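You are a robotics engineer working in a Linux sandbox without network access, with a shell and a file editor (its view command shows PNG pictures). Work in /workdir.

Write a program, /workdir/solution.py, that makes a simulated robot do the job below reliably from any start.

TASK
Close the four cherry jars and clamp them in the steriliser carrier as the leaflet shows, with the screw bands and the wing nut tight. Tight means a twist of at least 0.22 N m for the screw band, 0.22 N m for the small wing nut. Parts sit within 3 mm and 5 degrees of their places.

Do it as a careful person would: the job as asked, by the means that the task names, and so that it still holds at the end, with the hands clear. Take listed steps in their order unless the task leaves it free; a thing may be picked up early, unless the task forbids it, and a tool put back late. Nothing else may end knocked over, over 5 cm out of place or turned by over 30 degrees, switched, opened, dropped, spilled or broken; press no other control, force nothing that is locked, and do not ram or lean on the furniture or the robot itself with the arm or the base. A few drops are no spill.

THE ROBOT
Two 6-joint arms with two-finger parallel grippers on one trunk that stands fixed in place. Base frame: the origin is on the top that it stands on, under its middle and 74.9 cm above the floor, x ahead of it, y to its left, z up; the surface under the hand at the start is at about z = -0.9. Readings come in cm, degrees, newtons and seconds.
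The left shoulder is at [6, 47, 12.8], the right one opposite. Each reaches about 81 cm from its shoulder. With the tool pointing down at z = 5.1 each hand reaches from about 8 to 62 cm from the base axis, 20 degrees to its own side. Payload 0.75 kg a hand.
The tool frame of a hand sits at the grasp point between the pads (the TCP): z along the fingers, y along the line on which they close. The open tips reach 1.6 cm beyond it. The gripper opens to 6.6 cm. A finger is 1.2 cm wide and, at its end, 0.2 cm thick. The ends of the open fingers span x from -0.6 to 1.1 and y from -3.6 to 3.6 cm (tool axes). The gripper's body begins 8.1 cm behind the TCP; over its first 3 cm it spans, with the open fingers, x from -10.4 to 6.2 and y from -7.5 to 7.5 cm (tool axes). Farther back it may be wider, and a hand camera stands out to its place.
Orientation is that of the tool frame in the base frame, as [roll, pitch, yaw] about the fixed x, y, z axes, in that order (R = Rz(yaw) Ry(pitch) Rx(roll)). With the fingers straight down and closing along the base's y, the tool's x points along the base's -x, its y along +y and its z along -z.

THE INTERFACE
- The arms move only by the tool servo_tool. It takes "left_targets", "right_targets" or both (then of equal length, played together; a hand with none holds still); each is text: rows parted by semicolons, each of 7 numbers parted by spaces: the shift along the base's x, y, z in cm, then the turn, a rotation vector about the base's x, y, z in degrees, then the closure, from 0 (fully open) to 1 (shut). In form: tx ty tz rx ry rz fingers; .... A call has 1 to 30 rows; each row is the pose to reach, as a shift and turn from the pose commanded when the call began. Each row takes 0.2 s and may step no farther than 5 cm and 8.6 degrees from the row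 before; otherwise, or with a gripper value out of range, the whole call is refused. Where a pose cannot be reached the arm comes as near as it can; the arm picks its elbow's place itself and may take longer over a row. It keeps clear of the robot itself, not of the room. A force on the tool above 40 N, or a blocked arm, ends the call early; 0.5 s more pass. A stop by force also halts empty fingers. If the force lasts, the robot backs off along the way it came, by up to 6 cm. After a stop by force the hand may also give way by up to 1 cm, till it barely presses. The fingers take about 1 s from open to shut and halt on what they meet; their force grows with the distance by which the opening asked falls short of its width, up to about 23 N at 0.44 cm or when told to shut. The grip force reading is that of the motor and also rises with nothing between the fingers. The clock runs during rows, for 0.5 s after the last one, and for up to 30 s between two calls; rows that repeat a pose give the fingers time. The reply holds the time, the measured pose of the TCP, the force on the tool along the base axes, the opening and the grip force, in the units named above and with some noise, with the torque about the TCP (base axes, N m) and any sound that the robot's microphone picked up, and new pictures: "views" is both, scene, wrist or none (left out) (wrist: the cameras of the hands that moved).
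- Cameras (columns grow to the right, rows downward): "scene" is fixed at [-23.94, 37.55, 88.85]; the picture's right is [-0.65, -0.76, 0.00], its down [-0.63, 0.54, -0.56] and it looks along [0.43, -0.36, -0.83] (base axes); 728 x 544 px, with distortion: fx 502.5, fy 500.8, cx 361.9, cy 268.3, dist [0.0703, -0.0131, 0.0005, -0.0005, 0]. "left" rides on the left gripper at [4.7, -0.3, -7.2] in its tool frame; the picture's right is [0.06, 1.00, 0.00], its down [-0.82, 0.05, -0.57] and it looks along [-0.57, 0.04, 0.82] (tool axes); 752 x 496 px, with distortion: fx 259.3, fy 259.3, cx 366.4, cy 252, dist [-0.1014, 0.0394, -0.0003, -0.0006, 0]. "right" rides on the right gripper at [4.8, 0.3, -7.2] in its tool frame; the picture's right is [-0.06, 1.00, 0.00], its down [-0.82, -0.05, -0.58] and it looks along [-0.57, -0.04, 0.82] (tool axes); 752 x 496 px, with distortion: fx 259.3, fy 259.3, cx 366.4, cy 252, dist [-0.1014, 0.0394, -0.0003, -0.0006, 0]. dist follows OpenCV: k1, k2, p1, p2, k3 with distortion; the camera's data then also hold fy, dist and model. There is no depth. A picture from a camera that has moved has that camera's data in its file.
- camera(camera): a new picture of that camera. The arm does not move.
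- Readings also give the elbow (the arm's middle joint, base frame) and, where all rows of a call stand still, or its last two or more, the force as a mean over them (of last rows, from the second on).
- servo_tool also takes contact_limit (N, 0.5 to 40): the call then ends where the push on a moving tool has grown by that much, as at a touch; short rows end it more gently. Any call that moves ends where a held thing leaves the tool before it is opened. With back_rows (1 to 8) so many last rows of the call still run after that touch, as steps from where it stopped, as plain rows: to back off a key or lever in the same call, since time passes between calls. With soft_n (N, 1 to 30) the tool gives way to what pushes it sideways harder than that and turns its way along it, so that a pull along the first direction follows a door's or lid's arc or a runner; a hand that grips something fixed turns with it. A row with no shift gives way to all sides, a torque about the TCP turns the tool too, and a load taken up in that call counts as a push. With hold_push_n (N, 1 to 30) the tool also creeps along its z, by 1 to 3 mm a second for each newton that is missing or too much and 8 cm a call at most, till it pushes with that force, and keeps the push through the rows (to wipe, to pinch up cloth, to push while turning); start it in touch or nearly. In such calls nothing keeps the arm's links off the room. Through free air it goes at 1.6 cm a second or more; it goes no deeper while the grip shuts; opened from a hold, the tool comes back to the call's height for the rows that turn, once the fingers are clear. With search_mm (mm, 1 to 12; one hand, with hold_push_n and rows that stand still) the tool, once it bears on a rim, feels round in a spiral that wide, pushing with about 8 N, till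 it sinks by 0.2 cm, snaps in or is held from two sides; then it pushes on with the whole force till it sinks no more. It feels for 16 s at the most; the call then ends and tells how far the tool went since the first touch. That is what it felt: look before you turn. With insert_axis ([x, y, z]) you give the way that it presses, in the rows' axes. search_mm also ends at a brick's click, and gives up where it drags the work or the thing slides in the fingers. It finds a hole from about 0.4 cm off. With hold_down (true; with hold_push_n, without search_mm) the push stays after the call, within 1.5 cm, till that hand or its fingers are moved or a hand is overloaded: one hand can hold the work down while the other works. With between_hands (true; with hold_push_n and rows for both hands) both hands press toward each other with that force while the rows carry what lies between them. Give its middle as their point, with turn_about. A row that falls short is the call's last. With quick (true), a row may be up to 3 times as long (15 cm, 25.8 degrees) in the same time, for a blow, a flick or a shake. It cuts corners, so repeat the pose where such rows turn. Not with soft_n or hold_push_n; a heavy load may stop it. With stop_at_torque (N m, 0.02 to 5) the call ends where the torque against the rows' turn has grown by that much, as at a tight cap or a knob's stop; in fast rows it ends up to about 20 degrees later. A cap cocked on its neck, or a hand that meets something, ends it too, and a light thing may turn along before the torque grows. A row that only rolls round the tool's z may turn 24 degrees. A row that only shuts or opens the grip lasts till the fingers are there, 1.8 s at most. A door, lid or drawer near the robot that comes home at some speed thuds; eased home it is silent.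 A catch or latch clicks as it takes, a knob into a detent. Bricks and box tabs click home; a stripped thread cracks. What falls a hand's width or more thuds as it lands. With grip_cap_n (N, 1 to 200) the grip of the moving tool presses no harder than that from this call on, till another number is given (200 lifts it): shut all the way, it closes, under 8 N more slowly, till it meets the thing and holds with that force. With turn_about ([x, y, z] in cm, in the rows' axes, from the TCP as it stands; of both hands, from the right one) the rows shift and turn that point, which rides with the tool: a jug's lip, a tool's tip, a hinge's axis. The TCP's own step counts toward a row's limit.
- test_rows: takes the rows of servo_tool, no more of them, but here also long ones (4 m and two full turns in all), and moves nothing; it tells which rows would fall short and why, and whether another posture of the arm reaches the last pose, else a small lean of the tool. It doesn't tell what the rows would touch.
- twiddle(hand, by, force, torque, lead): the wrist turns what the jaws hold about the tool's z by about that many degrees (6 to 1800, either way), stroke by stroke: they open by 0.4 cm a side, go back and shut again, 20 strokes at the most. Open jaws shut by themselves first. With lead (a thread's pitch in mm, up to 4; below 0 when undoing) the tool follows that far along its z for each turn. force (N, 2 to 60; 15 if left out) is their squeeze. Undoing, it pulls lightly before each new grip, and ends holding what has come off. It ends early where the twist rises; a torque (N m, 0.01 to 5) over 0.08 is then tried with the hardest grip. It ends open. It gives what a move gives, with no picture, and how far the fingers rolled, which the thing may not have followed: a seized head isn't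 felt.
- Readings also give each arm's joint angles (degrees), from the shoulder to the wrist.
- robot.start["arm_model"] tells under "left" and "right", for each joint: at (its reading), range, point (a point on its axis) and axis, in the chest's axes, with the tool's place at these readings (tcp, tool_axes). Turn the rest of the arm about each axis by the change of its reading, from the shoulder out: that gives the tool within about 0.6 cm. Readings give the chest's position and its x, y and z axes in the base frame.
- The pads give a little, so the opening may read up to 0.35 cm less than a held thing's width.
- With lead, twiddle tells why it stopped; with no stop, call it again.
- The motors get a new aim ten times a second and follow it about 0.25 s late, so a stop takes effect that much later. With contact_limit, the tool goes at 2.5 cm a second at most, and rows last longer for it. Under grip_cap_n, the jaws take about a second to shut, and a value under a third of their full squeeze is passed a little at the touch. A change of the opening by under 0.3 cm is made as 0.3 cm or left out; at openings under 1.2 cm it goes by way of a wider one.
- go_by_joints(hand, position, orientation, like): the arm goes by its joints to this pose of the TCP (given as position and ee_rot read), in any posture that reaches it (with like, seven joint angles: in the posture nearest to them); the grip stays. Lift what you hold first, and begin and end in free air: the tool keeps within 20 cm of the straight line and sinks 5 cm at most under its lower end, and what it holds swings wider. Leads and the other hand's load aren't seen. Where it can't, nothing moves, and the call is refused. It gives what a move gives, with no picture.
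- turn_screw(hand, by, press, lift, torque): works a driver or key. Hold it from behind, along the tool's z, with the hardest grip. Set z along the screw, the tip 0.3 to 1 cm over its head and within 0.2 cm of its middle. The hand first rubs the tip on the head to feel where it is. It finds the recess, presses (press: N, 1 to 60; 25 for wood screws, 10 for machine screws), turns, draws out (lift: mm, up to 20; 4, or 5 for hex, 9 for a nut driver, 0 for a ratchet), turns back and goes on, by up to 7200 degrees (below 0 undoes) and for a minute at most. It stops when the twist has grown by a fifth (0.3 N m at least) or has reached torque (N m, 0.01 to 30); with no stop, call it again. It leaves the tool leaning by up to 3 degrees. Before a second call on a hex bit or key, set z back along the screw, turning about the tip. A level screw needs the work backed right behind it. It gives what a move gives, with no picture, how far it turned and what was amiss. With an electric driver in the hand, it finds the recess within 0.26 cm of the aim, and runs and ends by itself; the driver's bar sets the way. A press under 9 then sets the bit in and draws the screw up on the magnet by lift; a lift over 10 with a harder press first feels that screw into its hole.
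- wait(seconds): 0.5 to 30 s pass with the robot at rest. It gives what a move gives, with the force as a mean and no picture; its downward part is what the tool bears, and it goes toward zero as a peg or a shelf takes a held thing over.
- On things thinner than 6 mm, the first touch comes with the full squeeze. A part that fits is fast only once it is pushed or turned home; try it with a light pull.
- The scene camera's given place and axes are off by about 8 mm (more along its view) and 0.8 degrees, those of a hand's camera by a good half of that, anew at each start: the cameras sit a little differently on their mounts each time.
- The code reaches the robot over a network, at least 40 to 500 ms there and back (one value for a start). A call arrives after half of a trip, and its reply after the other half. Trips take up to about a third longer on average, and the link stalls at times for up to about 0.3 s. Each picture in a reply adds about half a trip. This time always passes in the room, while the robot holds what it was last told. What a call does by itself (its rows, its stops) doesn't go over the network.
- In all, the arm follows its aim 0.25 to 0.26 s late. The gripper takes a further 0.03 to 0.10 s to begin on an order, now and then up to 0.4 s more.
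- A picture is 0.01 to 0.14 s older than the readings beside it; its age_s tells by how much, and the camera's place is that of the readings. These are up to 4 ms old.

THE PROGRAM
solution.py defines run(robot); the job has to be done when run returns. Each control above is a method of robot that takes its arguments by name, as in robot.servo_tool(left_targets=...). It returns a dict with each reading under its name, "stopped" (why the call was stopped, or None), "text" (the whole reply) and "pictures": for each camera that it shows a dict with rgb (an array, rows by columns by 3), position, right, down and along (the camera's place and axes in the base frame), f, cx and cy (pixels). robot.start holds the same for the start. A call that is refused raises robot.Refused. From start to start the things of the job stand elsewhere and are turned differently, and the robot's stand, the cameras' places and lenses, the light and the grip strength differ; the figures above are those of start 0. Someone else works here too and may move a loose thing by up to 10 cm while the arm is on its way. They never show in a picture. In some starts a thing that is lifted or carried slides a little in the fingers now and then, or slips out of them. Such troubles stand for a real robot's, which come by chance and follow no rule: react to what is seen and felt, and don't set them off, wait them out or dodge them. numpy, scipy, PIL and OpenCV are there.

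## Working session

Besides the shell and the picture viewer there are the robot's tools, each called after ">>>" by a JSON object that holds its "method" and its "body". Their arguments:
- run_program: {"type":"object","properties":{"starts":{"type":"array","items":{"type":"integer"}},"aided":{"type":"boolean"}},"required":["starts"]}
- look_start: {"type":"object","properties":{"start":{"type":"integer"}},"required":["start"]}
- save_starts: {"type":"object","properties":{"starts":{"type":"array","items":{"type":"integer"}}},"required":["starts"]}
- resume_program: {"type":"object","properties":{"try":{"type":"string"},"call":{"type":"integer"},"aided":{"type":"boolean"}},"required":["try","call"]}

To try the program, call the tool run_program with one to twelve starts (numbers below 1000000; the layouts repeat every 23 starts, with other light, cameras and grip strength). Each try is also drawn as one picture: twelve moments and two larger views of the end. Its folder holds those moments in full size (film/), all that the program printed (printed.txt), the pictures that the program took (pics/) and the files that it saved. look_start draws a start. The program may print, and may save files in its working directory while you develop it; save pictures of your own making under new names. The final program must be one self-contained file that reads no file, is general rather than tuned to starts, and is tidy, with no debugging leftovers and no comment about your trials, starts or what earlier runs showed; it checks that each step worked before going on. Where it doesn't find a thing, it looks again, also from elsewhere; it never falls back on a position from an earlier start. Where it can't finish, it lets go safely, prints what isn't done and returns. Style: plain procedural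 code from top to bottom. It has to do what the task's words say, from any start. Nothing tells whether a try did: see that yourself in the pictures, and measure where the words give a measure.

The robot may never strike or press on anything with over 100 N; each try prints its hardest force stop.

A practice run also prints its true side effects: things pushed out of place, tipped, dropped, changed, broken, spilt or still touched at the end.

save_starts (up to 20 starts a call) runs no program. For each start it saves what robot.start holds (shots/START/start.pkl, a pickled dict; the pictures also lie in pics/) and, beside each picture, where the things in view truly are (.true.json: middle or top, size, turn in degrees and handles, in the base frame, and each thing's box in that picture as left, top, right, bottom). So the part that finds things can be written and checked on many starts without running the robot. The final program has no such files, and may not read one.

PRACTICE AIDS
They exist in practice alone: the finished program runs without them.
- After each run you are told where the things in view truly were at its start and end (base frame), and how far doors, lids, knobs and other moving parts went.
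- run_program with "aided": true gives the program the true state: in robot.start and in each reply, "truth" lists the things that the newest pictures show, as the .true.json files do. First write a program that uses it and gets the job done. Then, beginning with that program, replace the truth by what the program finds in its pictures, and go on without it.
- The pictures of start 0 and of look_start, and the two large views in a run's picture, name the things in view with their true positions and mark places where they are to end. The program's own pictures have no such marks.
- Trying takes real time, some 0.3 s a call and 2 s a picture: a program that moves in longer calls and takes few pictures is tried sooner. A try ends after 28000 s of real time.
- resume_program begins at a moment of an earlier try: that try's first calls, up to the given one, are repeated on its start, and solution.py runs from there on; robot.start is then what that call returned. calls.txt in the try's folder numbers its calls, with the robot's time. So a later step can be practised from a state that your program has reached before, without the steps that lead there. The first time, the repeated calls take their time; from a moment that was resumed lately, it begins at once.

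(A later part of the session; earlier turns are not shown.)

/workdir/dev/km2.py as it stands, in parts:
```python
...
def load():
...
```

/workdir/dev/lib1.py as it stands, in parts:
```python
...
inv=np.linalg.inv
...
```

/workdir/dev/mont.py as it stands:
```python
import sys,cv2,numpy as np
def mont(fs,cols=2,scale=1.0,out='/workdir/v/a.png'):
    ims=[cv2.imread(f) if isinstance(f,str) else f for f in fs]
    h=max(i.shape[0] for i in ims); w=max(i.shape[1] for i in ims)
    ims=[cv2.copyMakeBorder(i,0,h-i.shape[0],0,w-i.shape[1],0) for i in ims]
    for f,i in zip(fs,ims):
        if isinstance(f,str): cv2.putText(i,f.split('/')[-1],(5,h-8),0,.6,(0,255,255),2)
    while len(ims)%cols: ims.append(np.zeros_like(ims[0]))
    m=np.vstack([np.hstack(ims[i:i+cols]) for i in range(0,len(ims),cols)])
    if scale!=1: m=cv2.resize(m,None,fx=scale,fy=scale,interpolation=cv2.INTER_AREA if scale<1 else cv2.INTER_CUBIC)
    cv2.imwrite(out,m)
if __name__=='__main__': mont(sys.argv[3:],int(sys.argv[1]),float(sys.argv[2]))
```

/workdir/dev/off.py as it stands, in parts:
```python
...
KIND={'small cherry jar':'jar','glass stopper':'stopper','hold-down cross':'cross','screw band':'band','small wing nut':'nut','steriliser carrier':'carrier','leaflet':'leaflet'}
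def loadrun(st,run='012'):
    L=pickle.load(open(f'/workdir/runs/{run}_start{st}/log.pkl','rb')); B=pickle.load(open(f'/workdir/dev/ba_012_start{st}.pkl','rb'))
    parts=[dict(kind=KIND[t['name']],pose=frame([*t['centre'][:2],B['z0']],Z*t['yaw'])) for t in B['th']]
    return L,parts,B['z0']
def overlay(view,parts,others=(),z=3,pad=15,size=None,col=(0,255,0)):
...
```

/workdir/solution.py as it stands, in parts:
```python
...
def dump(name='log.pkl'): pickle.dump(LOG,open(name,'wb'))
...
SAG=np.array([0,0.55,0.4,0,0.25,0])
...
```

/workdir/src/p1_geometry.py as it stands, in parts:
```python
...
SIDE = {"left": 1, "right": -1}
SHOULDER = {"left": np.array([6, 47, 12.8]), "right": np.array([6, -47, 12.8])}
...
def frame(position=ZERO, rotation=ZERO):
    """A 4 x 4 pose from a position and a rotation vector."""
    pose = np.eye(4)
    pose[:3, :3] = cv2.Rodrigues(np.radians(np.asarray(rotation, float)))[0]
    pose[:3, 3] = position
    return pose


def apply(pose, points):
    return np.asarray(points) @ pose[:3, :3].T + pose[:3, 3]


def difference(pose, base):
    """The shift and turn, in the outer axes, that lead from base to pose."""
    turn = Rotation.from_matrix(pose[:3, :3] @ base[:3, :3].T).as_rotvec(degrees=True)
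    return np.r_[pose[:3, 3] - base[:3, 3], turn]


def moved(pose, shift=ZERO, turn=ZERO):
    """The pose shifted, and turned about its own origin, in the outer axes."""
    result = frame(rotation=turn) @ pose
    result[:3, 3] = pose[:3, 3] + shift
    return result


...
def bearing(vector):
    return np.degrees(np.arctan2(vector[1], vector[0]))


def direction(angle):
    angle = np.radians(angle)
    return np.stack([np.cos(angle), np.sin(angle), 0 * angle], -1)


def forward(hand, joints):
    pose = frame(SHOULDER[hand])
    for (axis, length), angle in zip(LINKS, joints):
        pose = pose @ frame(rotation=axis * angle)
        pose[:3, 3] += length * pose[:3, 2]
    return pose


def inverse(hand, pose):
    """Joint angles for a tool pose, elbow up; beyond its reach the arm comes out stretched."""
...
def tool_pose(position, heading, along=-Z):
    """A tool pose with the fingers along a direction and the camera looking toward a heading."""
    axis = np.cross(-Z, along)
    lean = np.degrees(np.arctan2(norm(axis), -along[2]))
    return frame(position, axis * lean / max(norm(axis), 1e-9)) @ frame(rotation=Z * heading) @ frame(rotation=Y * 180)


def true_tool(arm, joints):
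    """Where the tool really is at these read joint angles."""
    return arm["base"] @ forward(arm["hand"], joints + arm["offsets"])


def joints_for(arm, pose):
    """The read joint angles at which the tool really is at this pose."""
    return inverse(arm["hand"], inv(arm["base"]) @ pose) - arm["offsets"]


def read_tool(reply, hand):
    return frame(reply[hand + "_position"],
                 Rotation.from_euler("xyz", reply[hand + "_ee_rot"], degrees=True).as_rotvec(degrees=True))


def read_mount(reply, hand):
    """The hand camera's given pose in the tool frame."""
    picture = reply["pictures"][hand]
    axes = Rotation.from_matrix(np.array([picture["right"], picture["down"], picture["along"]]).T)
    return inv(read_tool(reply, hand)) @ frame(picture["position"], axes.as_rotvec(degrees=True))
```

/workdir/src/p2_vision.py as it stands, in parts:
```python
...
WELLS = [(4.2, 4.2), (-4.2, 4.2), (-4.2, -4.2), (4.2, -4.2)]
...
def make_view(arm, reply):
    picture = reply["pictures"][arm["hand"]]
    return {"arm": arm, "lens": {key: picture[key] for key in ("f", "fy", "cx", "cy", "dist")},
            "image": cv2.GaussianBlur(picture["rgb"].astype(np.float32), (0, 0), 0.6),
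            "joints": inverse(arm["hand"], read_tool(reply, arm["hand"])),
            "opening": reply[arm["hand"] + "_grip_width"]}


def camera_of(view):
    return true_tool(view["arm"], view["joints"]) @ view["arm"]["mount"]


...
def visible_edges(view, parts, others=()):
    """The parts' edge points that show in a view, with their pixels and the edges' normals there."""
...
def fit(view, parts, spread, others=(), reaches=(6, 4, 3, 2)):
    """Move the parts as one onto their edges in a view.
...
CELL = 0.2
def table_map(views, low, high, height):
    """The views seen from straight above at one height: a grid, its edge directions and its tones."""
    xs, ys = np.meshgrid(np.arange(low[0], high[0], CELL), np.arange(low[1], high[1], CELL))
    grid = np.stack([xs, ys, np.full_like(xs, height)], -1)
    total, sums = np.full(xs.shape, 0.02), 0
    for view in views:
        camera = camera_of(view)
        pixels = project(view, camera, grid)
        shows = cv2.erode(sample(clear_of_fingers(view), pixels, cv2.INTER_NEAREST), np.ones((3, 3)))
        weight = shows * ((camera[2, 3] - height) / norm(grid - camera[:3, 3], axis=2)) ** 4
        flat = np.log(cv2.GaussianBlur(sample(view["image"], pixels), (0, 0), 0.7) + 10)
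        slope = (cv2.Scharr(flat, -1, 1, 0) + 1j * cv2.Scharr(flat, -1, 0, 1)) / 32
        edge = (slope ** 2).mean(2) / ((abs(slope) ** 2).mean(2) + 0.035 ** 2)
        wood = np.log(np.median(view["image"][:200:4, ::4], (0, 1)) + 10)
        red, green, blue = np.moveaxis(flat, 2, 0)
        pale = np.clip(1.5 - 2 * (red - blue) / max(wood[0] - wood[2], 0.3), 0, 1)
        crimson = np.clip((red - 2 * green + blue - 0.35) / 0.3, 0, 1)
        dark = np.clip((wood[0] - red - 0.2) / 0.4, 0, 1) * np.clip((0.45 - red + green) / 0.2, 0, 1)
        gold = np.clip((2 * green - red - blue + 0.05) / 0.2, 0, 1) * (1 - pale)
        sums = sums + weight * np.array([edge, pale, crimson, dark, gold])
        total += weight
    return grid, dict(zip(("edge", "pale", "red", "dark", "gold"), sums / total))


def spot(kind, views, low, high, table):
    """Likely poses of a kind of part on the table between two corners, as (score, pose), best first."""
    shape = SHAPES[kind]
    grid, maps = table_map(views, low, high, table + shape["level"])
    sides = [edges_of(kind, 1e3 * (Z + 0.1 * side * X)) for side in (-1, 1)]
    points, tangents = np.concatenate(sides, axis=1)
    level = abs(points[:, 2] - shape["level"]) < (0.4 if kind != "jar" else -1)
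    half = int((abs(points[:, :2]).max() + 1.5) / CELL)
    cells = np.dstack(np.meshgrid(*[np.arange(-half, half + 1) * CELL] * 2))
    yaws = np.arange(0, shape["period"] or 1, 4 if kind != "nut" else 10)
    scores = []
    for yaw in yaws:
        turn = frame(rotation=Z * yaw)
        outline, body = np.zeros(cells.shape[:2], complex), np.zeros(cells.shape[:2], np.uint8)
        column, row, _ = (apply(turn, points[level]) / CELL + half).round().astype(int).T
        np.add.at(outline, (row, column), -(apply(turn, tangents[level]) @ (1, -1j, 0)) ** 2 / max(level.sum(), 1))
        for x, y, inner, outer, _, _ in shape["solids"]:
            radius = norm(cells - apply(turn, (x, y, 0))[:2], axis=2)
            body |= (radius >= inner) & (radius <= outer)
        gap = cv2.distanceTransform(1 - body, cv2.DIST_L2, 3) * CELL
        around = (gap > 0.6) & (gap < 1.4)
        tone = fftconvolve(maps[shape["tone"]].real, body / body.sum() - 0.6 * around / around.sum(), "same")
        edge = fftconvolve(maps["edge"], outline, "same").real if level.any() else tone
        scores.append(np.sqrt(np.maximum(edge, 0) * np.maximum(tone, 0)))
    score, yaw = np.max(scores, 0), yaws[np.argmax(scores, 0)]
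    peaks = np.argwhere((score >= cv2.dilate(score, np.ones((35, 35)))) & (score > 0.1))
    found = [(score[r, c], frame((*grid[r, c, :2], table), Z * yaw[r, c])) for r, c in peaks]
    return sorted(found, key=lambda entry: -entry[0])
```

View /workdir/v/a.png

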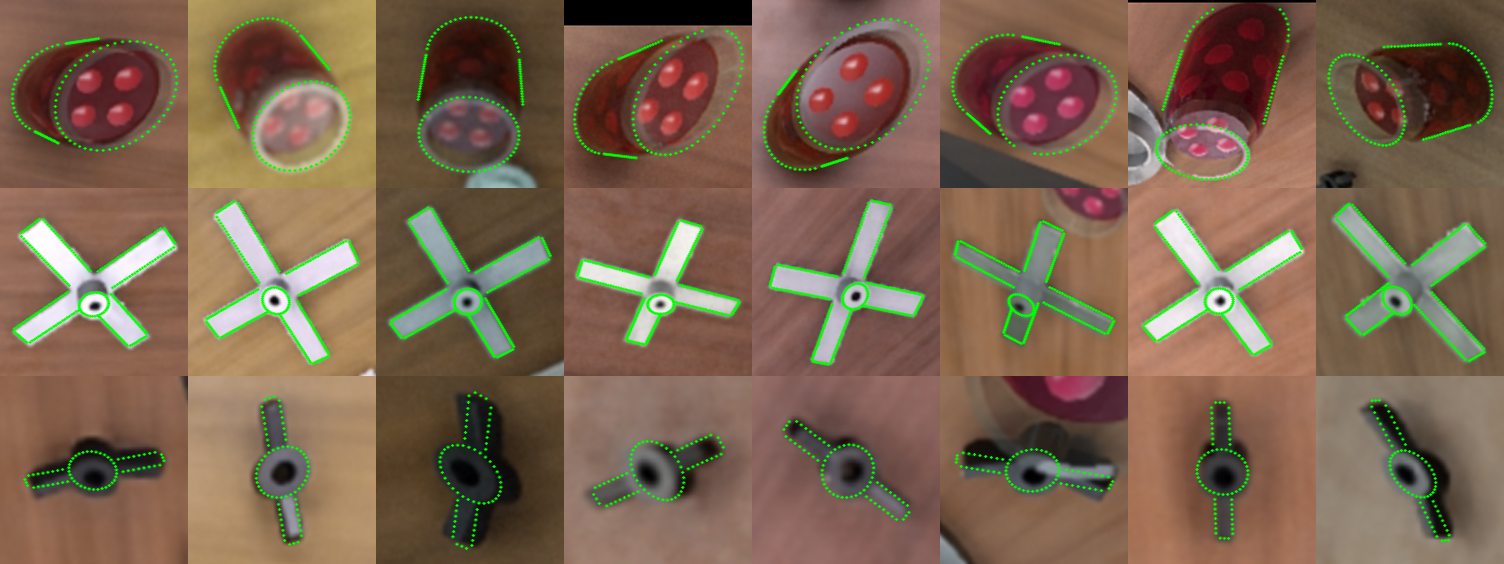

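```bash
cd /workdir/src; python3 - <<'EOF'
s=open('p2_vision.py').read()
a=s.index('        wood = np.log(np.median'); b=s.index('        sums = sums')
s=s[:a]+'''        red, green, blue = np.moveaxis(flat - view["arm"]["wood"], 2, 0)
        pale = np.clip((blue - red - 0.1) / 0.2, 0, 1)
        crimson = np.clip((red - green - 0.1) / 0.2, 0, 1)
        dark = np.clip((-red - 0.1) / 0.5, 0, 1) * np.clip((blue - red) / 0.2, 0, 1)
        gold = np.clip((2 * green - red - blue) / 0.15, 0, 1) * (1 - pale)
'''+s[b:]
s=s.replace("max() + 1.5) / CELL","max() + 2.4) / CELL").replace("(gap < 1.4)","(gap < 2.3)").replace("- 0.6 * around","- around")
s+='''

# ---------------------------------------------------------------- calibration on the empty carrier

# How far off an arm may be: its six joint zeros, the pose of its base and that of its camera.
ARM_SPREAD = np.array([0.8, 0.3, 0.3, 3.0, 1.5, 2.5, 0.4, 0.4, 0.15, 0.35, 0.35, 0.3, 0.3, 0.3, 0.8, 0.35, 0.3, 0.45])


def note_wood(arm, views):
    """Remember the colour of the table as this arm's camera shows it."""
    arm["wood"] = np.log(np.median([view["image"][:200:4, ::4] for view in views], (0, 1, 2)) + 10)


def set_errors(arm, errors):
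    shoulder = frame(SHOULDER[arm["hand"]])
    arm["errors"], arm["offsets"] = errors, errors[:6]
    arm["base"] = shoulder @ frame(errors[6:9], errors[9:12]) @ inv(shoulder)
    arm["mount"] = arm["given mount"] @ frame(errors[12:15], errors[15:])


def solve_errors(arms, sightings, carrier):
    """Set the arms' errors so that all sightings agree on one level carrier, and return its pose."""
    def misfit(values):
        for arm, errors in zip(arms, values[4:].reshape(-1, 18)):
            set_errors(arm, errors * ARM_SPREAD)
        pose = moved(carrier, values[:3], Z * values[3])
        return np.concatenate([values[4:]] + [root @ difference(camera @ inv(camera_of(view)) @ pose, seen)
                                              for view, camera, seen, root in sightings])

    start = np.concatenate([np.zeros(4)] + [arm["errors"] / ARM_SPREAD for arm in arms])
    values = least_squares(misfit, start, loss="soft_l1", f_scale=3, max_nfev=12).x
    misfit(values)
    return moved(carrier, values[:3], Z * values[3])


def sight_carrier(view, guesses, reaches):
    """Fit the empty carrier in a view from the first guess that works, or return None."""
    for guess in guesses:
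        part = {"kind": "carrier", "pose": guess}
        pose, share, information = fit(view, [part], [2, 2, 2, 4, 4, 10], reaches=reaches)
        if share > 0.7 and len(visible_edges(view, [dict(part, pose=pose)])[0]) > 130:
            blurred = inv(inv(information) + np.diag([0.02] * 3 + [0.06] * 3) ** 2)
            return view, camera_of(view), pose, np.linalg.cholesky(blurred).T
    return None


def nearest_turn(pose, like, period):
    """The pose turned about its z by whole periods to come nearest to another."""
    return pose @ frame(rotation=Z * period * round(difference(like, pose)[5] / period))


def calibrate(arms, views, carrier):
    """Work out the errors of both arms from views of the carrier. Returns its pose, or None."""
    for arm in arms:
        sightings = []
        for view in [view for view in views if view["arm"] is arm and view.get("aimed")]:
            centre = carrier[:3, 3]
            guesses = (pose for rise in (0, 1.2, -1.2, 2.4, -2.4)
                       for _, pose in spot("carrier", [view], centre - 18, centre + 18, centre[2] + rise)[:1])
            sighting = sight_carrier(view, (nearest_turn(pose, carrier, 90) for pose in guesses), (12, 9, 6, 4, 3, 2))
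            if sighting:
                sightings.append(sighting)
                carrier = solve_errors([arm], sightings, carrier)
        if len(sightings) < 4:
            return None
        arm["carrier"] = carrier
    for _ in range(2):
        sightings = [sight_carrier(view, [view["arm"]["carrier"]], (4, 3, 2)) for view in views]
        carrier = solve_errors(arms, [sighting for sighting in sightings if sighting], carrier)
        for arm in arms:
            arm["carrier"] = carrier
    return carrier
'''
open('p2_vision.py','w').write(s)
EOF
cd ../dev; cat > t8.py <<'EOF'
from off import *
AR=pickle.load(open('arms_true.pkl','rb'))
for st in map(int,sys.argv[1:]):
    L,parts,z0=loadrun(st); arms={h:{'hand':h,'given mount':read_mount(L[0],h)} for h in SIDE}
    V=[dict(make_view(arms[h],d),aimed=d['tag']=='calib') for d in L for h in SIDE if h in d['pictures'] and d['tag'] in ('survey','calib','')]
    C0=[p['pose'] for p in parts if p['kind']=='carrier'][0]
    for a in arms.values(): set_errors(a,np.zeros(18)); note_wood(a,[v for v in V if v['arm'] is a and not v['aimed']])
    F=sorted([f for v in V if v['arm']['hand']=='left' and not v['aimed'] for f in spot('carrier',[v],(0,-35),(60,45),-0.5)[:1]],key=lambda e:-e[0])
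    t=time.time(); C=calibrate(list(arms.values()),V,F[0][1]); C=nearest_turn(C,C0,90)
    print(st,'first',' '.join('%.2f(%.1f)'%(s,norm(P[:2,3]-C0[:2,3])) for s,P in F),'carrier err',difference(C,C0),'t=%.0f'%(time.time()-t))
    for h,a in arms.items():
        E=[]
        for x,y in WELLS:
            for z in (7,14):
                for rel in (-120,0,120):
                    p=apply(C0,(x*.3,y*.3,z)); T=tool_pose(p,bearing(p-SHOULDER[h])+rel); q=joints_for(AR[st,h],T); E.append(difference(C0@inv(C)@true_tool(a,q),true_tool(AR[st,h],q)))
        print('  ',h,'max tool err',abs(np.array(E)).max(0),'mount',difference(inv(a['mount']),inv(AR[st,h]['mount'])))
    out=''
    for kind,n in (('jar',4),('stopper',4),('band',4),('cross',1),('nut',1)):
        F=spot(kind,V,(-12,-55),(70,60),C[2,3]); T=[C@inv(C0)@p['pose'] for p in parts if p['kind']==kind]
        e=[min(norm(P[:2,3]-t[:2,3]) for t in T) for s,P in F]
        out+=' '+kind+' '+' '.join('%.2f(%.1f)'%(s,d) if d<2.5 else 'X%.2f[%.0f,%.0f]'%(s,*P[:2,3]) for (s,P),d in list(zip(F,e))[n-1:n+1])
    print('  ',out)
EOF
export OMP_NUM_THREADS=1; (python3 t8.py 0 1 2 3 >a.txt 2>&1 & python3 t8.py 4 6 7 8 >b.txt 2>&1; wait); cat a.txt b.txt
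```

```text
0 first 0.72(2.6) 0.57(3.4) 0.54(2.6) 0.44(1.0) 0.40(1.4) 0.24(38.3) 0.24(1.7) carrier err [-0.42  0.21 -0.21  0.    0.    0.38] t=7
   left max tool err [0.04 0.04 0.11 0.07 0.27 0.22] mount [ 0.01  0.05 -0.04  0.03 -0.01 -0.14]
   right max tool err [0.04 0.05 0.02 0.17 0.25 0.13] mount [ 0.    0.03 -0.04  0.11  0.03 -0.06]
    jar 0.55(0.9) X0.22[68,-2] stopper 0.95(0.0) X0.42[65,-16] band 0.83(0.1) X0.14[-9,-32] cross 0.89(0.1) X0.26[62,17] nut 0.66(0.2) X0.42[16,-45]
1 first 0.64(0.6) 0.61(1.3) 0.58(0.4) 0.46(0.6) 0.32(9.3) 0.21(29.7) 0.20(30.9) carrier err [ 0.06  0.06 -0.16  0.    0.   -0.09] t=6
   left max tool err [0.04 0.01 0.02 0.05 0.29 0.13] mount [ 0.02 -0.01  0.02  0.05 -0.05 -0.05]
   right max tool err [0.04 0.04 0.07 0.02 0.09 0.02] mount [ 0.07  0.06 -0.05 -0.   -0.09 -0.05]
    jar 0.59(1.6) X0.33[66,0] stopper 0.90(0.2) X0.41[18,-37] band 0.24(1.0) X0.14[20,38] cross 0.90(0.2) X0.25[62,-9] nut 0.67(0.1) X0.37[-10,-35]
2 first 0.75(0.5) 0.65(1.6) 0.58(1.8) 0.58(0.9) 0.34(1.6) 0.34(1.6) 0.28(1.4) carrier err [-0.15  0.02 -0.14  0.    0.    0.44] t=7
   left max tool err [0.02 0.04 0.07 0.11 0.16 0.43] mount [ 0.01  0.04 -0.03  0.09 -0.02  0.04]
   right max tool err [0.02 0.04 0.02 0.04 0.12 0.21] mount [ 0.04  0.03  0.02  0.07  0.02 -0.13]
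    jar 0.54(0.5) stopper 0.91(0.3) X0.43[68,-2] band 0.85(0.4) X0.19[-10,31] cross 0.89(0.2) X0.32[65,27] nut 0.64(0.2) X0.34[7,-41]
3 first 0.67(0.7) 0.58(1.3) 0.54(1.4) 0.45(3.1) 0.40(0.5) 0.29(2.8) 0.29(2.3) carrier err [ 0.16 -0.12 -0.16  0.    0.   -0.21] t=8
   left max tool err [0.04 0.02 0.03 0.2  0.11 0.02] mount [ 0.03  0.02 -0.03  0.    0.02  0.01]
   right max tool err [0.03 0.02 0.05 0.06 0.03 0.05] mount [-0.    0.05 -0.02 -0.   -0.05  0.05]
    jar 0.59(0.8) stopper 0.94(0.1) X0.48[67,-21] band 0.64(0.2) X0.20[15,54] cross 0.89(0.1) X0.29[68,12] nut 0.48(0.2) X0.39[17,-46]
4 first 0.73(2.1) 0.68(1.5) 0.65(1.2) 0.62(1.9) 0.44(1.6) 0.36(1.6) 0.28(2.0) carrier err [-0.79  0.05 -0.21  0.    0.    0.03] t=6
   left max tool err [0.03 0.01 0.04 0.14 0.11 0.19] mount [ 0.01  0.02  0.03  0.13  0.   -0.01]
   right max tool err [0.02 0.03 0.02 0.06 0.09 0.36] mount [ 0.03  0.02  0.03  0.03  0.04 -0.08]
    jar 0.49(0.1) X0.40[20,-54] stopper 0.92(0.1) X0.38[62,-14] band 0.86(0.1) X0.21[54,-7] cross 0.86(0.1) X0.27[63,19] nut 0.59(0.2) X0.39[7,-41]
6 first 0.73(2.7) 0.67(2.3) 0.58(2.7) 0.47(1.9) 0.44(3.4) 0.27(2.9) 0.27(11.9) carrier err [-0.17  0.08 -0.2   0.    0.    0.63] t=7
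   left max tool err [0.03 0.05 0.02 0.04 0.19 0.17] mount [-0.02  0.02  0.01  0.03  0.04 -0.03]
   right max tool err [0.04 0.1  0.08 0.09 0.16 0.12] mount [ 0.06  0.11 -0.07  0.15 -0.02 -0.17]
    jar 0.56(0.5) X0.39[17,-53] stopper 0.89(0.2) X0.39[59,-2] band 0.74(0.4) X0.15[-10,31] cross 0.88(0.2) X0.27[64,31] nut 0.66(0.0) X0.37[16,-48]
7 first 0.72(1.4) 0.69(1.1) 0.68(0.6) 0.67(1.2) 0.50(0.7) 0.39(1.0) 0.26(1.5) carrier err [-0.51 -0.27 -0.1   0.    0.   -0.55] t=7
   left max tool err [0.04 0.03 0.03 0.11 0.12 0.44] mount [ 0.02 -0.    0.03  0.05 -0.02 -0.04]
   right max tool err [0.02 0.02 0.03 0.08 0.02 0.66] mount [ 0.03  0.    0.03  0.02  0.   -0.14]
    jar 0.56(0.5) stopper 0.92(0.3) X0.40[67,20] band 0.78(0.4) X0.15[14,58] cross 0.88(0.2) X0.27[67,14] nut 0.62(0.3) X0.35[4,1]
8 first 0.71(2.1) 0.63(3.2) 0.43(1.0) 0.35(0.8) 0.35(1.5) 0.34(2.6) 0.22(28.1) carrier err [-0.26  0.36 -0.07  0.    0.    0.82] t=8
   left max tool err [0.03 0.03 0.03 0.01 0.27 0.24] mount [ 0.    0.02 -0.01  0.06  0.07 -0.15]
   right max tool err [0.05 0.06 0.08 0.01 0.18 0.19] mount [ 0.05  0.06 -0.03  0.11  0.01 -0.16]
    jar 0.61(1.2) X0.35[66,-10] stopper 0.94(0.2) X0.40[59,-23] band 0.91(0.3) X0.18[-10,30] cross 0.89(0.3) X0.27[64,10] nut 0.62(0.2) X0.36[16,46]
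```

```bash
cd /workdir/dev; cat > e8.py <<'EOF'
import pickle
np.set_printoptions(precision=2,suppress=True,linewidth=220)
SLACK=np.array([0.25,0.45,0.45,0.15,0.2,0.4]); SAG=np.array([0,0.55,0.4,0,0.25,0])
LOG=[]
def play(arm,aims,views='none',tag=''):
    h=arm['hand']
    for i in range(0,len(aims),30):
        P=[forward(h,q-SAG) for q in aims[i:i+30]]
        r=arm['robot'].servo_tool(**{h+'_targets':';'.join(' '.join('%.3f'%v for v in [*difference(p,arm['command']),arm['g']]) for p in P)},views=views if i+30>=len(aims) else 'none')
        arm['command']=P[-1]
    arm['aim']=aims[-1]; arm['joints']=inverse(h,read_tool(r,h)); LOG.append(dict(r,tag=tag))
    if 'reach' in r['text'] or r['stopped']: print(r['text'])
    return r
def go(arm,T,**kw):
    qa,qb=arm['aim'],joints_for(arm,T); n=1
    while True:
        qs=list(np.linspace(qa,qb,n+1)); P=[forward(arm['hand'],q) for q in qs]
        d=np.array([difference(b,a) for a,b in zip(P,P[1:])]); k=max(norm(d[:,:3],axis=1).max()/4.5,norm(d[:,3:],axis=1).max()/8.2)
        if k<=1: return play(arm,qs[1:]+qs[-1:],**kw)
        n=max(n+1,int(n*k))
def run(robot):
    AR=pickle.load(open('/workdir/dev/arms_true.pkl','rb')); st=0 if abs(robot.start['left_position'][0]-33.82)<0.1 else 4
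    B=pickle.load(open(f'/workdir/dev/ba_012_start{st}.pkl','rb')); z0=B['z0']; arms={}
    for h in SIDE:
        q=inverse(h,read_tool(robot.start,h)); T=forward(h,q-SAG); T[:3,:3]=np.diag([-1,1,-1.])
        arms[h]=dict(AR[st,h],robot=robot,g=0,command=T,aim=inverse(h,T)+SAG)
    rng=np.random.default_rng(0)
    try:
        go(arms['right'],tool_pose((28,-42,30),60)); a=arms['left']; h='left'
        for t in B['th']:
            if 'nut' in t['name'] or 'cross' in t['name']:
                p=np.array([*t['centre'][:2],z0]); az=bearing(p-SHOULDER[h])
                go(a,tool_pose(p+Z*18,az,direction(az)*.2-Z))
                for back,z,rel in ((0,6,-90),(0,6,-45),(0,6,0),(0,6,45),(3,5,0),(0,10,90)):
                    go(a,tool_pose(p+Z*z-direction(az)*back,az+rel,direction(az)*back-Z*z),views='wrist',tag=t['name'])
                go(a,tool_pose(p+Z*18,az,direction(az)*.2-Z))
        for p in ((25,8,18),(32,25,14)):
            T0=tool_pose(p,-50); go(a,T0)
            for name,amp in (('ff',None),('d6',np.linspace(2.2,.8,6)),('d10',np.linspace(2.2,.6,10)),('d10b',np.linspace(3.2,.8,10)),('dd5',np.linspace(1.6,.6,5))):
                E=[]
                for k in range(5):
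                    q=joints_for(a,moved(T0,rng.normal(0,.4,3))); play(a,[q]); e=[]; bias=np.zeros(6)
                    for it in range(4):
                        if amp is None:
                            lag=a['aim']-a['joints']-bias; bias+=lag-np.clip(lag,-SLACK,SLACK)
                            play(a,[q+bias+SLACK*np.clip((q-a['joints'])/0.1,-1,1)]*2)
                        else:
                            play(a,[q+bias+SLACK*m*(-1)**i for i,m in enumerate(amp) for _ in range(2 if name[1]=='d' else 1)]+[q+bias]); bias+=q-a['joints']
                        e.append(difference(forward(h,a['joints']),forward(h,q)))
                    E.append(e)
                E=np.array(E); print(p,name,'xy',np.sqrt((E[...,:2]**2).sum(2).mean(0)),'z',np.sqrt((E[...,2]**2).mean(0)),'rot',np.sqrt((E[...,3:5]**2).sum(2).mean(0)),'bias',bias)
        for p in ((9.9,3.9,6),(6,12,2),(8.2,7.9,6),(11,-2.4,2.5),(4,30,2),(-3.8,30,6),(17,36,6)):
            out=''
            for hd in range(-180,180,30):
                r=robot.test_rows(left_targets=';'.join(' '.join('%.3f'%v for v in [*difference(tool_pose(np.array(p)+Z*dz,hd),a['command']),0]) for dz in (14,0)))
                k=[k for k in r if 'fall short' in k]; out+=' %d:%s'%(hd,str(r[k[0]])[:90] if k else '-')
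            print(p,out)
    finally: pickle.dump(LOG,open('log.pkl','wb'))
EOF
cat ../src/p1_geometry.py e8.py > ../solution.py
```

```text
(no output)
```

>>> {"method": "run_program", "body": {"starts": [0,4], "aided": true}}

```text
start 0: the program ran to its end; ended at 547 s after 353 calls; force stops 0; side effects: none; picture: runs/013_start0/film.png
truly, at the start (base frame, cm): small cherry jar middle [27.0, 24.0, 2.7], turned -29.0 degrees; glass stopper middle [9.7, 12.1, 0.0], turned 5.0 degrees; small cherry jar middle [41.2, 42.2, 2.7], turned 117.0 degrees; glass stopper middle [51.5, -11.2, 0.0], turned 162.0 degrees; small cherry jar middle [47.1, 30.8, 2.7], turned 66.0 degrees; glass stopper middle [36.0, -15.7, 0.0], turned -10.0 degrees; small cherry jar middle [6.6, 27.0, 2.7], turned -125.0 degrees; glass stopper middle [28.6, -17.4, 0.0], turned -96.0 degrees; hold-down cross middle [48.3, 14.6, 0.2], turned -48.0 degrees; screw band middle [24.1, -40.5, -0.1], turned -132.0 degrees; screw band middle [5.9, -17.0, -0.1], turned -101.0 degrees; screw band middle [49.7, -2.3, -0.1], turned 10.0 degrees; screw band middle [40.2, -28.8, -0.1], turned -85.0 degrees; small wing nut middle [20.8, 32.8, 0.0], turned 16.0 degrees; steriliser carrier middle [27.3, 3.9, 5.3], turned -87.0 degrees; leaflet middle [72.1, 3.6, 12.3], turned -85.0 degrees
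truly, at the end (base frame, cm): small cherry jar middle [27.0, 24.0, 2.7], turned -29.0 degrees; glass stopper middle [9.7, 12.1, 0.0], turned 5.0 degrees; small cherry jar middle [41.2, 42.2, 2.7], turned 117.0 degrees; glass stopper middle [51.5, -11.2, 0.0], turned 162.0 degrees; small cherry jar middle [47.1, 30.8, 2.7], turned 66.0 degrees; glass stopper middle [36.0, -15.7, 0.0], turned -10.0 degrees; small cherry jar middle [6.6, 27.0, 2.7], turned -125.0 degrees; glass stopper middle [28.6, -17.4, 0.0], turned -96.0 degrees; hold-down cross middle [48.3, 14.6, 0.2], turned -48.0 degrees; screw band middle [24.1, -40.5, -0.1], turned -132.0 degrees; screw band middle [5.9, -17.0, -0.1], turned -101.0 degrees; screw band middle [49.7, -2.3, -0.1], turned 10.0 degrees; screw band middle [40.2, -28.8, -0.1], turned -85.0 degrees; small wing nut middle [20.8, 32.8, 0.0], turned 16.0 degrees; steriliser carrier middle [27.3, 3.9, 5.3], turned -87.0 degrees; leaflet middle [72.1, 3.6, 12.3], turned -85.0 degrees
0:- 30:- 60:- 90:row 1, 2 (row 1: joint 6 at its end (1 is at the shoulder); short by 1.0 cm and 5.0 degree 120:row 1, 2 (row 1: joint 6 at its end (1 is at the shoulder); short by 5.0 cm and 30.0 degre 150:-
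(8.2, 7.9, 6)  -180:- -150:- -120:- -90:- -60:- -30:- 0:- 30:- 60:- 90:row 1, 2 (row 1: joint 6 at its end (1 is at the shoulder); short by 0.5 cm and 2.0 degree 120:row 1, 2 (row 1: joint 6 at its end (1 is at the shoulder); short by 4.7 cm and 28.0 degre 150:-
(11, -2.4, 2.5)  -180:row 2 (row 2: the arm would meet the robot's body; short by 2.2 cm and 0.0 degrees; no cle -150:- -120:- -90:- -60:- -30:- 0:- 30:- 60:- 90:- 120:row 1, 2 (row 1: joint 6 at its end (1 is at the shoulder); short by 5.3 cm and 26.0 degre 150:-
(4, 30, 2)  -180:row 2 (row 2: the arm would meet the robot's body; short by 0.3 cm and 0.0 degrees; no cle -150:row 2 (row 2: the arm would meet the robot's body; short by 2.5 cm and 0.0 degrees; no cle -120:- -90:- -60:- -30:row 2 (row 2: the arm would meet the robot's body; short by 3.0 cm and 0.0 degrees; no cle 0:row 2 (row 2: the arm would meet the robot's body; short by 1.8 cm and 0.0 degrees; no cle 30:row 2 (row 2: the arm would meet the robot's body; short by 2.6 cm and 0.0 degrees; no cle 60:- 90:row 1, 2 (row 1: joint 6 at its end (1 is at the shoulder); short by 1.7 cm and 8.0 degree 120:row 1, 2 (row 1: joint 6 at its end (1 is at the shoulder); short by 4.9 cm and 29.0 degre 150:row 2 (row 2: the arm would meet the robot's body; short by 2.8 cm and 0.0 degrees; no cle
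(-3.8, 30, 6)  -180:- -150:- -120:- -90:- -60:- -30:- 0:- 30:- 60:row 1, 2 (row 1: joint 6 at its end (1 is at the shoulder); short by 1.0 cm and 3.0 degree 90:row 1, 2 (row 1: joint 6 at its end (1 is at the shoulder); short by 5.5 cm and 21.0 degre 120:row 1, 2 (row 1: joint 6 at its end (1 is at the shoulder); short by 9.0 cm and 41.0 degre 150:-
(17, 36, 6)  -180:row 2 (row 2: the arm would meet the robot's body; short by 0.9 cm and 0.0 degrees; no cle -150:row 2 (row 2: the arm would meet the robot's body; short by 2.4 cm and 0.0 degrees; no cle -120:row 2 (row 2: the arm would meet the robot's body; short by 2.3 cm and 0.0 degrees; no cle -90:- -60:- -30:- 0:row 2 (row 2: the arm would meet the robot's body; short by 1.6 cm and 0.0 degrees; no cle 30:row 2 (row 2: the arm would meet the robot's body; short by 2.3 cm and 0.0 degrees; no cle 60:row 2 (row 2: the arm would meet the robot's body; short by 2.1 cm and 0.0 degrees; no cle 90:- 120:- 150:-

start 4: the program ran to its end; ended at 644 s after 353 calls; force stops 0; side effects: none; picture: runs/013_start4/film.png
truly, at the start (base frame, cm): small cherry jar middle [9.9, 3.9, 3.2], turned 159.0 degrees; glass stopper middle [24.6, -11.4, 0.5], turned -69.0 degrees; small cherry jar middle [17.1, 36.2, 3.2], turned 165.0 degrees; glass stopper middle [11.4, -11.3, 0.5], turned -135.0 degrees; small cherry jar middle [21.8, 24.1, 3.2], turned -72.0 degrees; glass stopper middle [30.4, -33.5, 0.5], turned 113.0 degrees; small cherry jar middle [12.8, 22.4, 3.2], turned 148.0 degrees; glass stopper middle [54.7, -7.3, 0.5], turned 72.0 degrees; hold-down cross middle [39.3, 30.1, 0.7], turned 124.0 degrees; screw band middle [23.3, -21.2, 0.4], turned 83.0 degrees; screw band middle [43.6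, -10.3, 0.4], turned 21.0 degrees; screw band middle [49.6, 4.3, 0.4], turned 162.0 degrees; screw band middle [33.6, -10.3, 0.4], turned -167.0 degrees; small wing nut middle [35.6, 43.3, 0.5], turned 179.0 degrees; steriliser carrier middle [29.1, 7.9, 5.8], turned -85.0 degrees; leaflet middle [71.8, 4.4, 12.8], turned -93.0 degrees
truly, at the end (base frame, cm): small cherry jar middle [9.9, 3.9, 3.2], turned 159.0 degrees; glass stopper middle [24.6, -11.4, 0.5], turned -69.0 degrees; small cherry jar middle [17.1, 36.2, 3.2], turned 165.0 degrees; glass stopper middle [11.4, -11.3, 0.5], turned -135.0 degrees; small cherry jar middle [21.8, 24.1, 3.2], turned -72.0 degrees; glass stopper middle [30.4, -33.5, 0.5], turned 113.0 degrees; small cherry jar middle [12.8, 22.4, 3.2], turned 148.0 degrees; glass stopper middle [54.7, -7.3, 0.5], turned 72.0 degrees; hold-down cross middle [48.6, 28.1, 0.7], turned 123.0 degrees; screw band middle [23.3, -21.2, 0.4], turned 83.0 degrees; screw band middle [43.6, -10.3, 0.4], turned 21.0 degrees; screw band middle [49.6, 4.3, 0.4], turned 162.0 degrees; screw band middle [33.6, -10.3, 0.4], turned -167.0 degrees; small wing nut middle [35.6, 43.3, 0.5], turned 179.0 degrees; steriliser carrier middle [29.1, 7.9, 5.8], turned -85.0 degrees; leaflet middle [71.8, 4.4, 12.8], turned -93.0 degrees
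by 4.7 cm and 27.0 degre 150:-
(8.2, 7.9, 6)  -180:- -150:- -120:- -90:- -60:- -30:- 0:- 30:- 60:- 90:row 2 (row 2: joint 6 at its end (1 is at the shoulder); short by 10.5 cm and 1.0 degrees; 120:row 1, 2 (row 1: joint 6 at its end (1 is at the shoulder); short by 4.5 cm and 26.0 degre 150:-
(11, -2.4, 2.5)  -180:row 2 (row 2: the arm would meet the robot's body; short by 2.5 cm and 0.0 degrees; no cle -150:- -120:- -90:- -60:- -30:- 0:- 30:- 60:- 90:- 120:row 1, 2 (row 1: joint 6 at its end (1 is at the shoulder); short by 5.0 cm and 25.0 degre 150:-
(4, 30, 2)  -180:row 2 (row 2: the arm would meet the robot's body; short by 1.6 cm and 0.0 degrees; no cle -150:row 2 (row 2: the arm would meet the robot's body; short by 3.2 cm and 0.0 degrees; no cle -120:- -90:- -60:- -30:row 2 (row 2: the arm would meet the robot's body; short by 3.4 cm and 0.0 degrees; no cle 0:row 2 (row 2: the arm would meet the robot's body; short by 3.0 cm and 0.0 degrees; no cle 30:row 2 (row 2: the arm would meet the robot's body; short by 3.2 cm and 0.0 degrees; no cle 60:- 90:row 1, 2 (row 1: joint 6 at its end (1 is at the shoulder); short by 1.5 cm and 7.0 degree 120:row 1, 2 (row 1: joint 6 at its end (1 is at the shoulder); short by 4.7 cm and 27.0 degre 150:row 2 (row 2: the arm would meet the robot's body; short by 3.3 cm and 0.0 degrees; no cle
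(-3.8, 30, 6)  -180:- -150:- -120:- -90:- -60:- -30:- 0:- 30:- 60:row 1, 2 (row 1: joint 6 at its end (1 is at the shoulder); short by 0.8 cm and 2.0 degree 90:row 1, 2 (row 1: joint 6 at its end (1 is at the shoulder); short by 5.3 cm and 19.0 degre 120:row 1, 2 (row 1: joint 6 at its end (1 is at the shoulder); short by 8.8 cm and 40.0 degre 150:-
(17, 36, 6)  -180:row 2 (row 2: the arm would meet the robot's body; short by 1.3 cm and 0.0 degrees; no cle -150:row 2 (row 2: the arm would meet the robot's body; short by 2.9 cm and 0.0 degrees; no cle -120:row 2 (row 2: the arm would meet the robot's body; short by 3.0 cm and 0.0 degrees; no cle -90:row 2 (row 2: the arm would meet the robot's body; short by 0.7 cm and 0.0 degrees; no cle -60:- -30:- 0:row 2 (row 2: the arm would meet the robot's body; short by 2.1 cm and 0.0 degrees; no cle 30:row 2 (row 2: the arm would meet the robot's body; short by 3.0 cm and 0.0 degrees; no cle 60:row 2 (row 2: the arm would meet the robot's body; short by 2.8 cm and 0.0 degrees; no cle 90:row 2 (row 2: the arm would meet the robot's body; short by 0.3 cm and 0.0 degrees; no cle 120:- 150:-
```

```bash
cd /workdir; cat runs/013_start0/printed.txt | cut -c1-700; head -12 runs/013_start4/printed.txt | cut -c1-300
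```

```text
(25, 8, 18) ff xy [0.31 0.11 0.08 0.1 ] z [0.13 0.52 0.16 0.1 ] rot [0.34 0.52 0.43 0.36] bias [-0.34 -1.49  1.77  0.31 -2.45  1.38]
(25, 8, 18) d6 xy [0.21 0.15 0.15 0.15] z [0.21 0.32 0.14 0.19] rot [1.83 0.42 0.16 0.23] bias [-0.43 -1.49  2.2   0.32 -2.37  1.03]
(25, 8, 18) d10 xy [0.21 0.12 0.12 0.12] z [0.13 0.22 0.16 0.24] rot [1.75 0.34 0.29 0.3 ] bias [-0.23 -1.44  2.58  0.21 -2.77  1.46]
(25, 8, 18) d10b xy [0.21 0.24 0.21 0.21] z [0.08 0.1  0.15 0.25] rot [1.68 0.41 0.41 0.4 ] bias [-0.07 -1.56  2.36  0.18 -2.3   1.55]
(25, 8, 18) dd5 xy [0.25 0.14 0.19 0.16] z [0.11 0.2  0.22 0.21] rot [1.94 0.22 0.45 0.41] bias [-0.31 -1.78  2.45  0.39 -2.76  1.29]
(32, 25, 14) ff xy [0.29 0.23 0.13 0.09] z [0.27 0.2  0.11 0.14] rot [0.38 0.43 0.41 0.31] bias [ 0.21 -0.83  2.06 -0.35 -2.13  1.88]
(32, 25, 14) d6 xy [0.25 0.2  0.16 0.09] z [0.21 0.16 0.13 0.07] rot [1.79 0.49 0.21 0.19] bias [-0.02 -0.79  1.11 -0.26 -2.03  1.63]
(32, 25, 14) d10 xy [0.17 0.12 0.15 0.17] z [0.2  0.09 0.08 0.08] rot [1.59 0.18 0.2  0.32] bias [-0.01 -0.81  1.44 -0.46 -1.91  1.71]
(32, 25, 14) d10b xy [0.22 0.22 0.17 0.19] z [0.24 0.12 0.03 0.15] rot [1.43 0.17 0.2  0.32] bias [-0.19 -0.82  1.83 -0.34 -2.12  1.58]
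(32, 25, 14) dd5 xy [0.19 0.19 0.16 0.17] z [0.26 0.13 0.15 0.08] rot [1.61 0.3  0.36 0.35] bias [-0.04 -0.92  1.63 -0.38 -2.03  1.68]
(9.9, 3.9, 6)  -180:- -150:- -120:- -90:- -60:- -30:- 0:- 30:- 60:- 90:- 120:row 1, 2 (row 1: joint 6 at its end (1 is at the shoulder); short by 4.8 cm and 26.0 degre 150:-
(6, 12, 2)  -180:- -150:- -120:- -90:- -60:- -30:- 0:- 30:- 60:- 90:row 1, 2 (row 1: joint 6 at its end (1 is at the shoulder); short by 1.0 cm and 5.0 degree 120:row 1, 2 (row 1: joint 6 at its end (1 is at the shoulder); short by 5.0 cm and 30.0 degre 150:-
(8.2, 7.9, 6)  -180:- -150:- -120:- -90:- -60:- -30:- 0:- 30:- 60:- 90:row 1, 2 (row 1: joint 6 at its end (1 is at the shoulder); short by 0.5 cm and 2.0 degree 120:row 1, 2 (row 1: joint 6 at its end (1 is at the shoulder); short by 4.7 cm and 28.0 degre 150:-
(11, -2.4, 2.5)  -180:row 2 (row 2: the arm would meet the robot's body; short by 2.2 cm and 0.0 degrees; no cle -150:- -120:- -90:- -60:- -30:- 0:- 30:- 60:- 90:- 120:row 1, 2 (row 1: joint 6 at its end (1 is at the shoulder); short by 5.3 cm and 26.0 degre 150:-
(4, 30, 2)  -180:row 2 (row 2: the arm would meet the robot's body; short by 0.3 cm and 0.0 degrees; no cle -150:row 2 (row 2: the arm would meet the robot's body; short by 2.5 cm and 0.0 degrees; no cle -120:- -90:- -60:- -30:row 2 (row 2: the arm would meet the robot's body; short by 3.0 cm and 0.0 degrees; no cle 0:row 2 (row 2: the arm would meet the robot's body; short by 1.8 cm and 0.0 degrees; no cle 30:row 2 (row 2: the arm would meet the robot's body; short by 2.6 cm and 0.0 degrees; no cle 60:- 90:row 1, 2 (row 1: joint 6 at its end (1 is at the shoulder); short by 1.7 cm and 8.0 degree 120:row 1, 2 (row 1: joint 6 at its end (1 is at the shoulder); short by 4.9 cm and 29.0 degre 1
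(-3.8, 30, 6)  -180:- -150:- -120:- -90:- -60:- -30:- 0:- 30:- 60:row 1, 2 (row 1: joint 6 at its end (1 is at the shoulder); short by 1.0 cm and 3.0 degree 90:row 1, 2 (row 1: joint 6 at its end (1 is at the shoulder); short by 5.5 cm and 21.0 degre 120:row 1, 2 (row 1: joint 6 at its end (1 is at the shoulder); short by 9.0 cm and 41.0 degre 150:-
(17, 36, 6)  -180:row 2 (row 2: the arm would meet the robot's body; short by 0.9 cm and 0.0 degrees; no cle -150:row 2 (row 2: the arm would meet the robot's body; short by 2.4 cm and 0.0 degrees; no cle -120:row 2 (row 2: the arm would meet the robot's body; short by 2.3 cm and 0.0 degrees; no cle -90:- -60:- -30:- 0:row 2 (row 2: the arm would meet the robot's body; short by 1.6 cm and 0.0 degrees; no cle 30:row 2 (row 2: the arm would meet the robot's body; short by 2.3 cm and 0.0 degrees; no cle 60:row 2 (row 2: the arm would meet the robot's body; short by 2.1 cm and 0.0 degrees; no cle 90:- 120:- 150:-
(25, 8, 18) ff xy [0.08 0.09 0.09 0.1 ] z [0.18 0.06 0.12 0.14] rot [0.3  0.29 0.18 0.28] bias [ 0.06 -0.3   0.   -0.09  0.01 -0.33]
(25, 8, 18) d6 xy [0.13 0.11 0.15 0.1 ] z [0.36 0.05 0.14 0.11] rot [0.58 0.2  0.42 0.28] bias [ 0.05 -0.23 -0.24 -0.03  0.2  -0.33]
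(25, 8, 18) d10 xy [0.1  0.11 0.14 0.12] z [0.21 0.13 0.14 0.19] rot [0.46 0.26 0.22 0.38] bias [-0.12 -0.03 -0.06  0.05 -0.1  -0.41]
(25, 8, 18) d10b xy [0.15 0.16 0.13 0.13] z [0.27 0.14 0.19 0.13] rot [0.51 0.31 0.34 0.17] bias [ 0.   -0.   -0.4   0.02 -0.08 -0.28]
(25, 8, 18) dd5 xy [0.13 0.13 0.14 0.14] z [0.18 0.06 0.16 0.2 ] rot [0.43 0.26 0.38 0.34] bias [ 0.16  0.13 -0.35  0.09 -0.04 -0.05]
(32, 25, 14) ff xy [0.08 0.09 0.09 0.07] z [0.07 0.07 0.08 0.06] rot [0.11 0.25 0.16 0.19] bias [-0.19  0.25 -0.07  0.15 -0.13 -0.5 ]
(32, 25, 14) d6 xy [0.15 0.09 0.09 0.14] z [0.11 0.1  0.16 0.09] rot [0.2  0.21 0.24 0.24] bias [-0.2  -0.01  0.15  0.09 -0.19 -0.47]
(32, 25, 14) d10 xy [0.21 0.16 0.11 0.07] z [0.05 0.1  0.11 0.11] rot [0.2  0.32 0.25 0.22] bias [-0.28  0.12 -0.06  0.14  0.13 -0.55]
(32, 25, 14) d10b xy [0.18 0.13 0.13 0.16] z [0.16 0.16 0.1  0.11] rot [0.24 0.32 0.25 0.23] bias [-0.44  0.12  0.02  0.23 -0.17 -0.75]
(32, 25, 14) dd5 xy [0.26 0.13 0.1  0.11] z [0.11 0.13 0.15 0.04] rot [0.19 0.23 0.24 0.21] bias [-0.27  0.34 -0.22  0.04 -0.06 -0.62]
(9.9, 3.9, 6)  -180:- -150:- -120:- -90:- -60:- -30:- 0:- 30:- 60:- 90:- 120:row 1, 2 (row 1: joint 6 at its end (1 is at the shoulder); short by 4.5 cm and 25.0 degre 150:-
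(6, 12, 2)  -180:- -150:- -120:- -90:- -60:- -30:- 0:- 30:- 60:- 90:row 1, 2 (row 1: joint 6 at its end (1 is at the shoulder); short by 0.8 cm and 3.0 degree 120:row 1, 2 (row 1: joint 6 at its end (1 is at the shoulder); short by 4.7 cm and 27.0 degre 150:-
```

```bash
cd /workdir/dev; cat > t10.py <<'EOF'
from off import *
AR=pickle.load(open('arms_true.pkl','rb'))
BASEKEYS=('position','ee_rot','wrist_','grip_width','finger_force','joint','elbow','chest','clock','text','pictures','truth','stopped','mean force','arm_model','tag')
ims=[]
for st in (0,4):
    L,parts,z0=loadrun(st,'013')
    for i,d in enumerate(L):
        ex={k:v for k,v in d.items() if not any(b in k for b in BASEKEYS)}
        if ex: print(st,i,ex,d['stopped'])
        if 'left' in d['pictures'] and (st==0 or 'nut' in d['tag']):
            v=make_view(AR[st,'left'],d); v['image']=255*(v['image']/255)**(0.6 if 'nut' in d['tag'] else 1); p=[p for p in parts if p['kind']==KIND[d['tag']]]
            ims.append(overlay(v,p,size=250,pad=14))
mont(ims,6)
EOF
python3 t10.py
```

```text
(no output)
```

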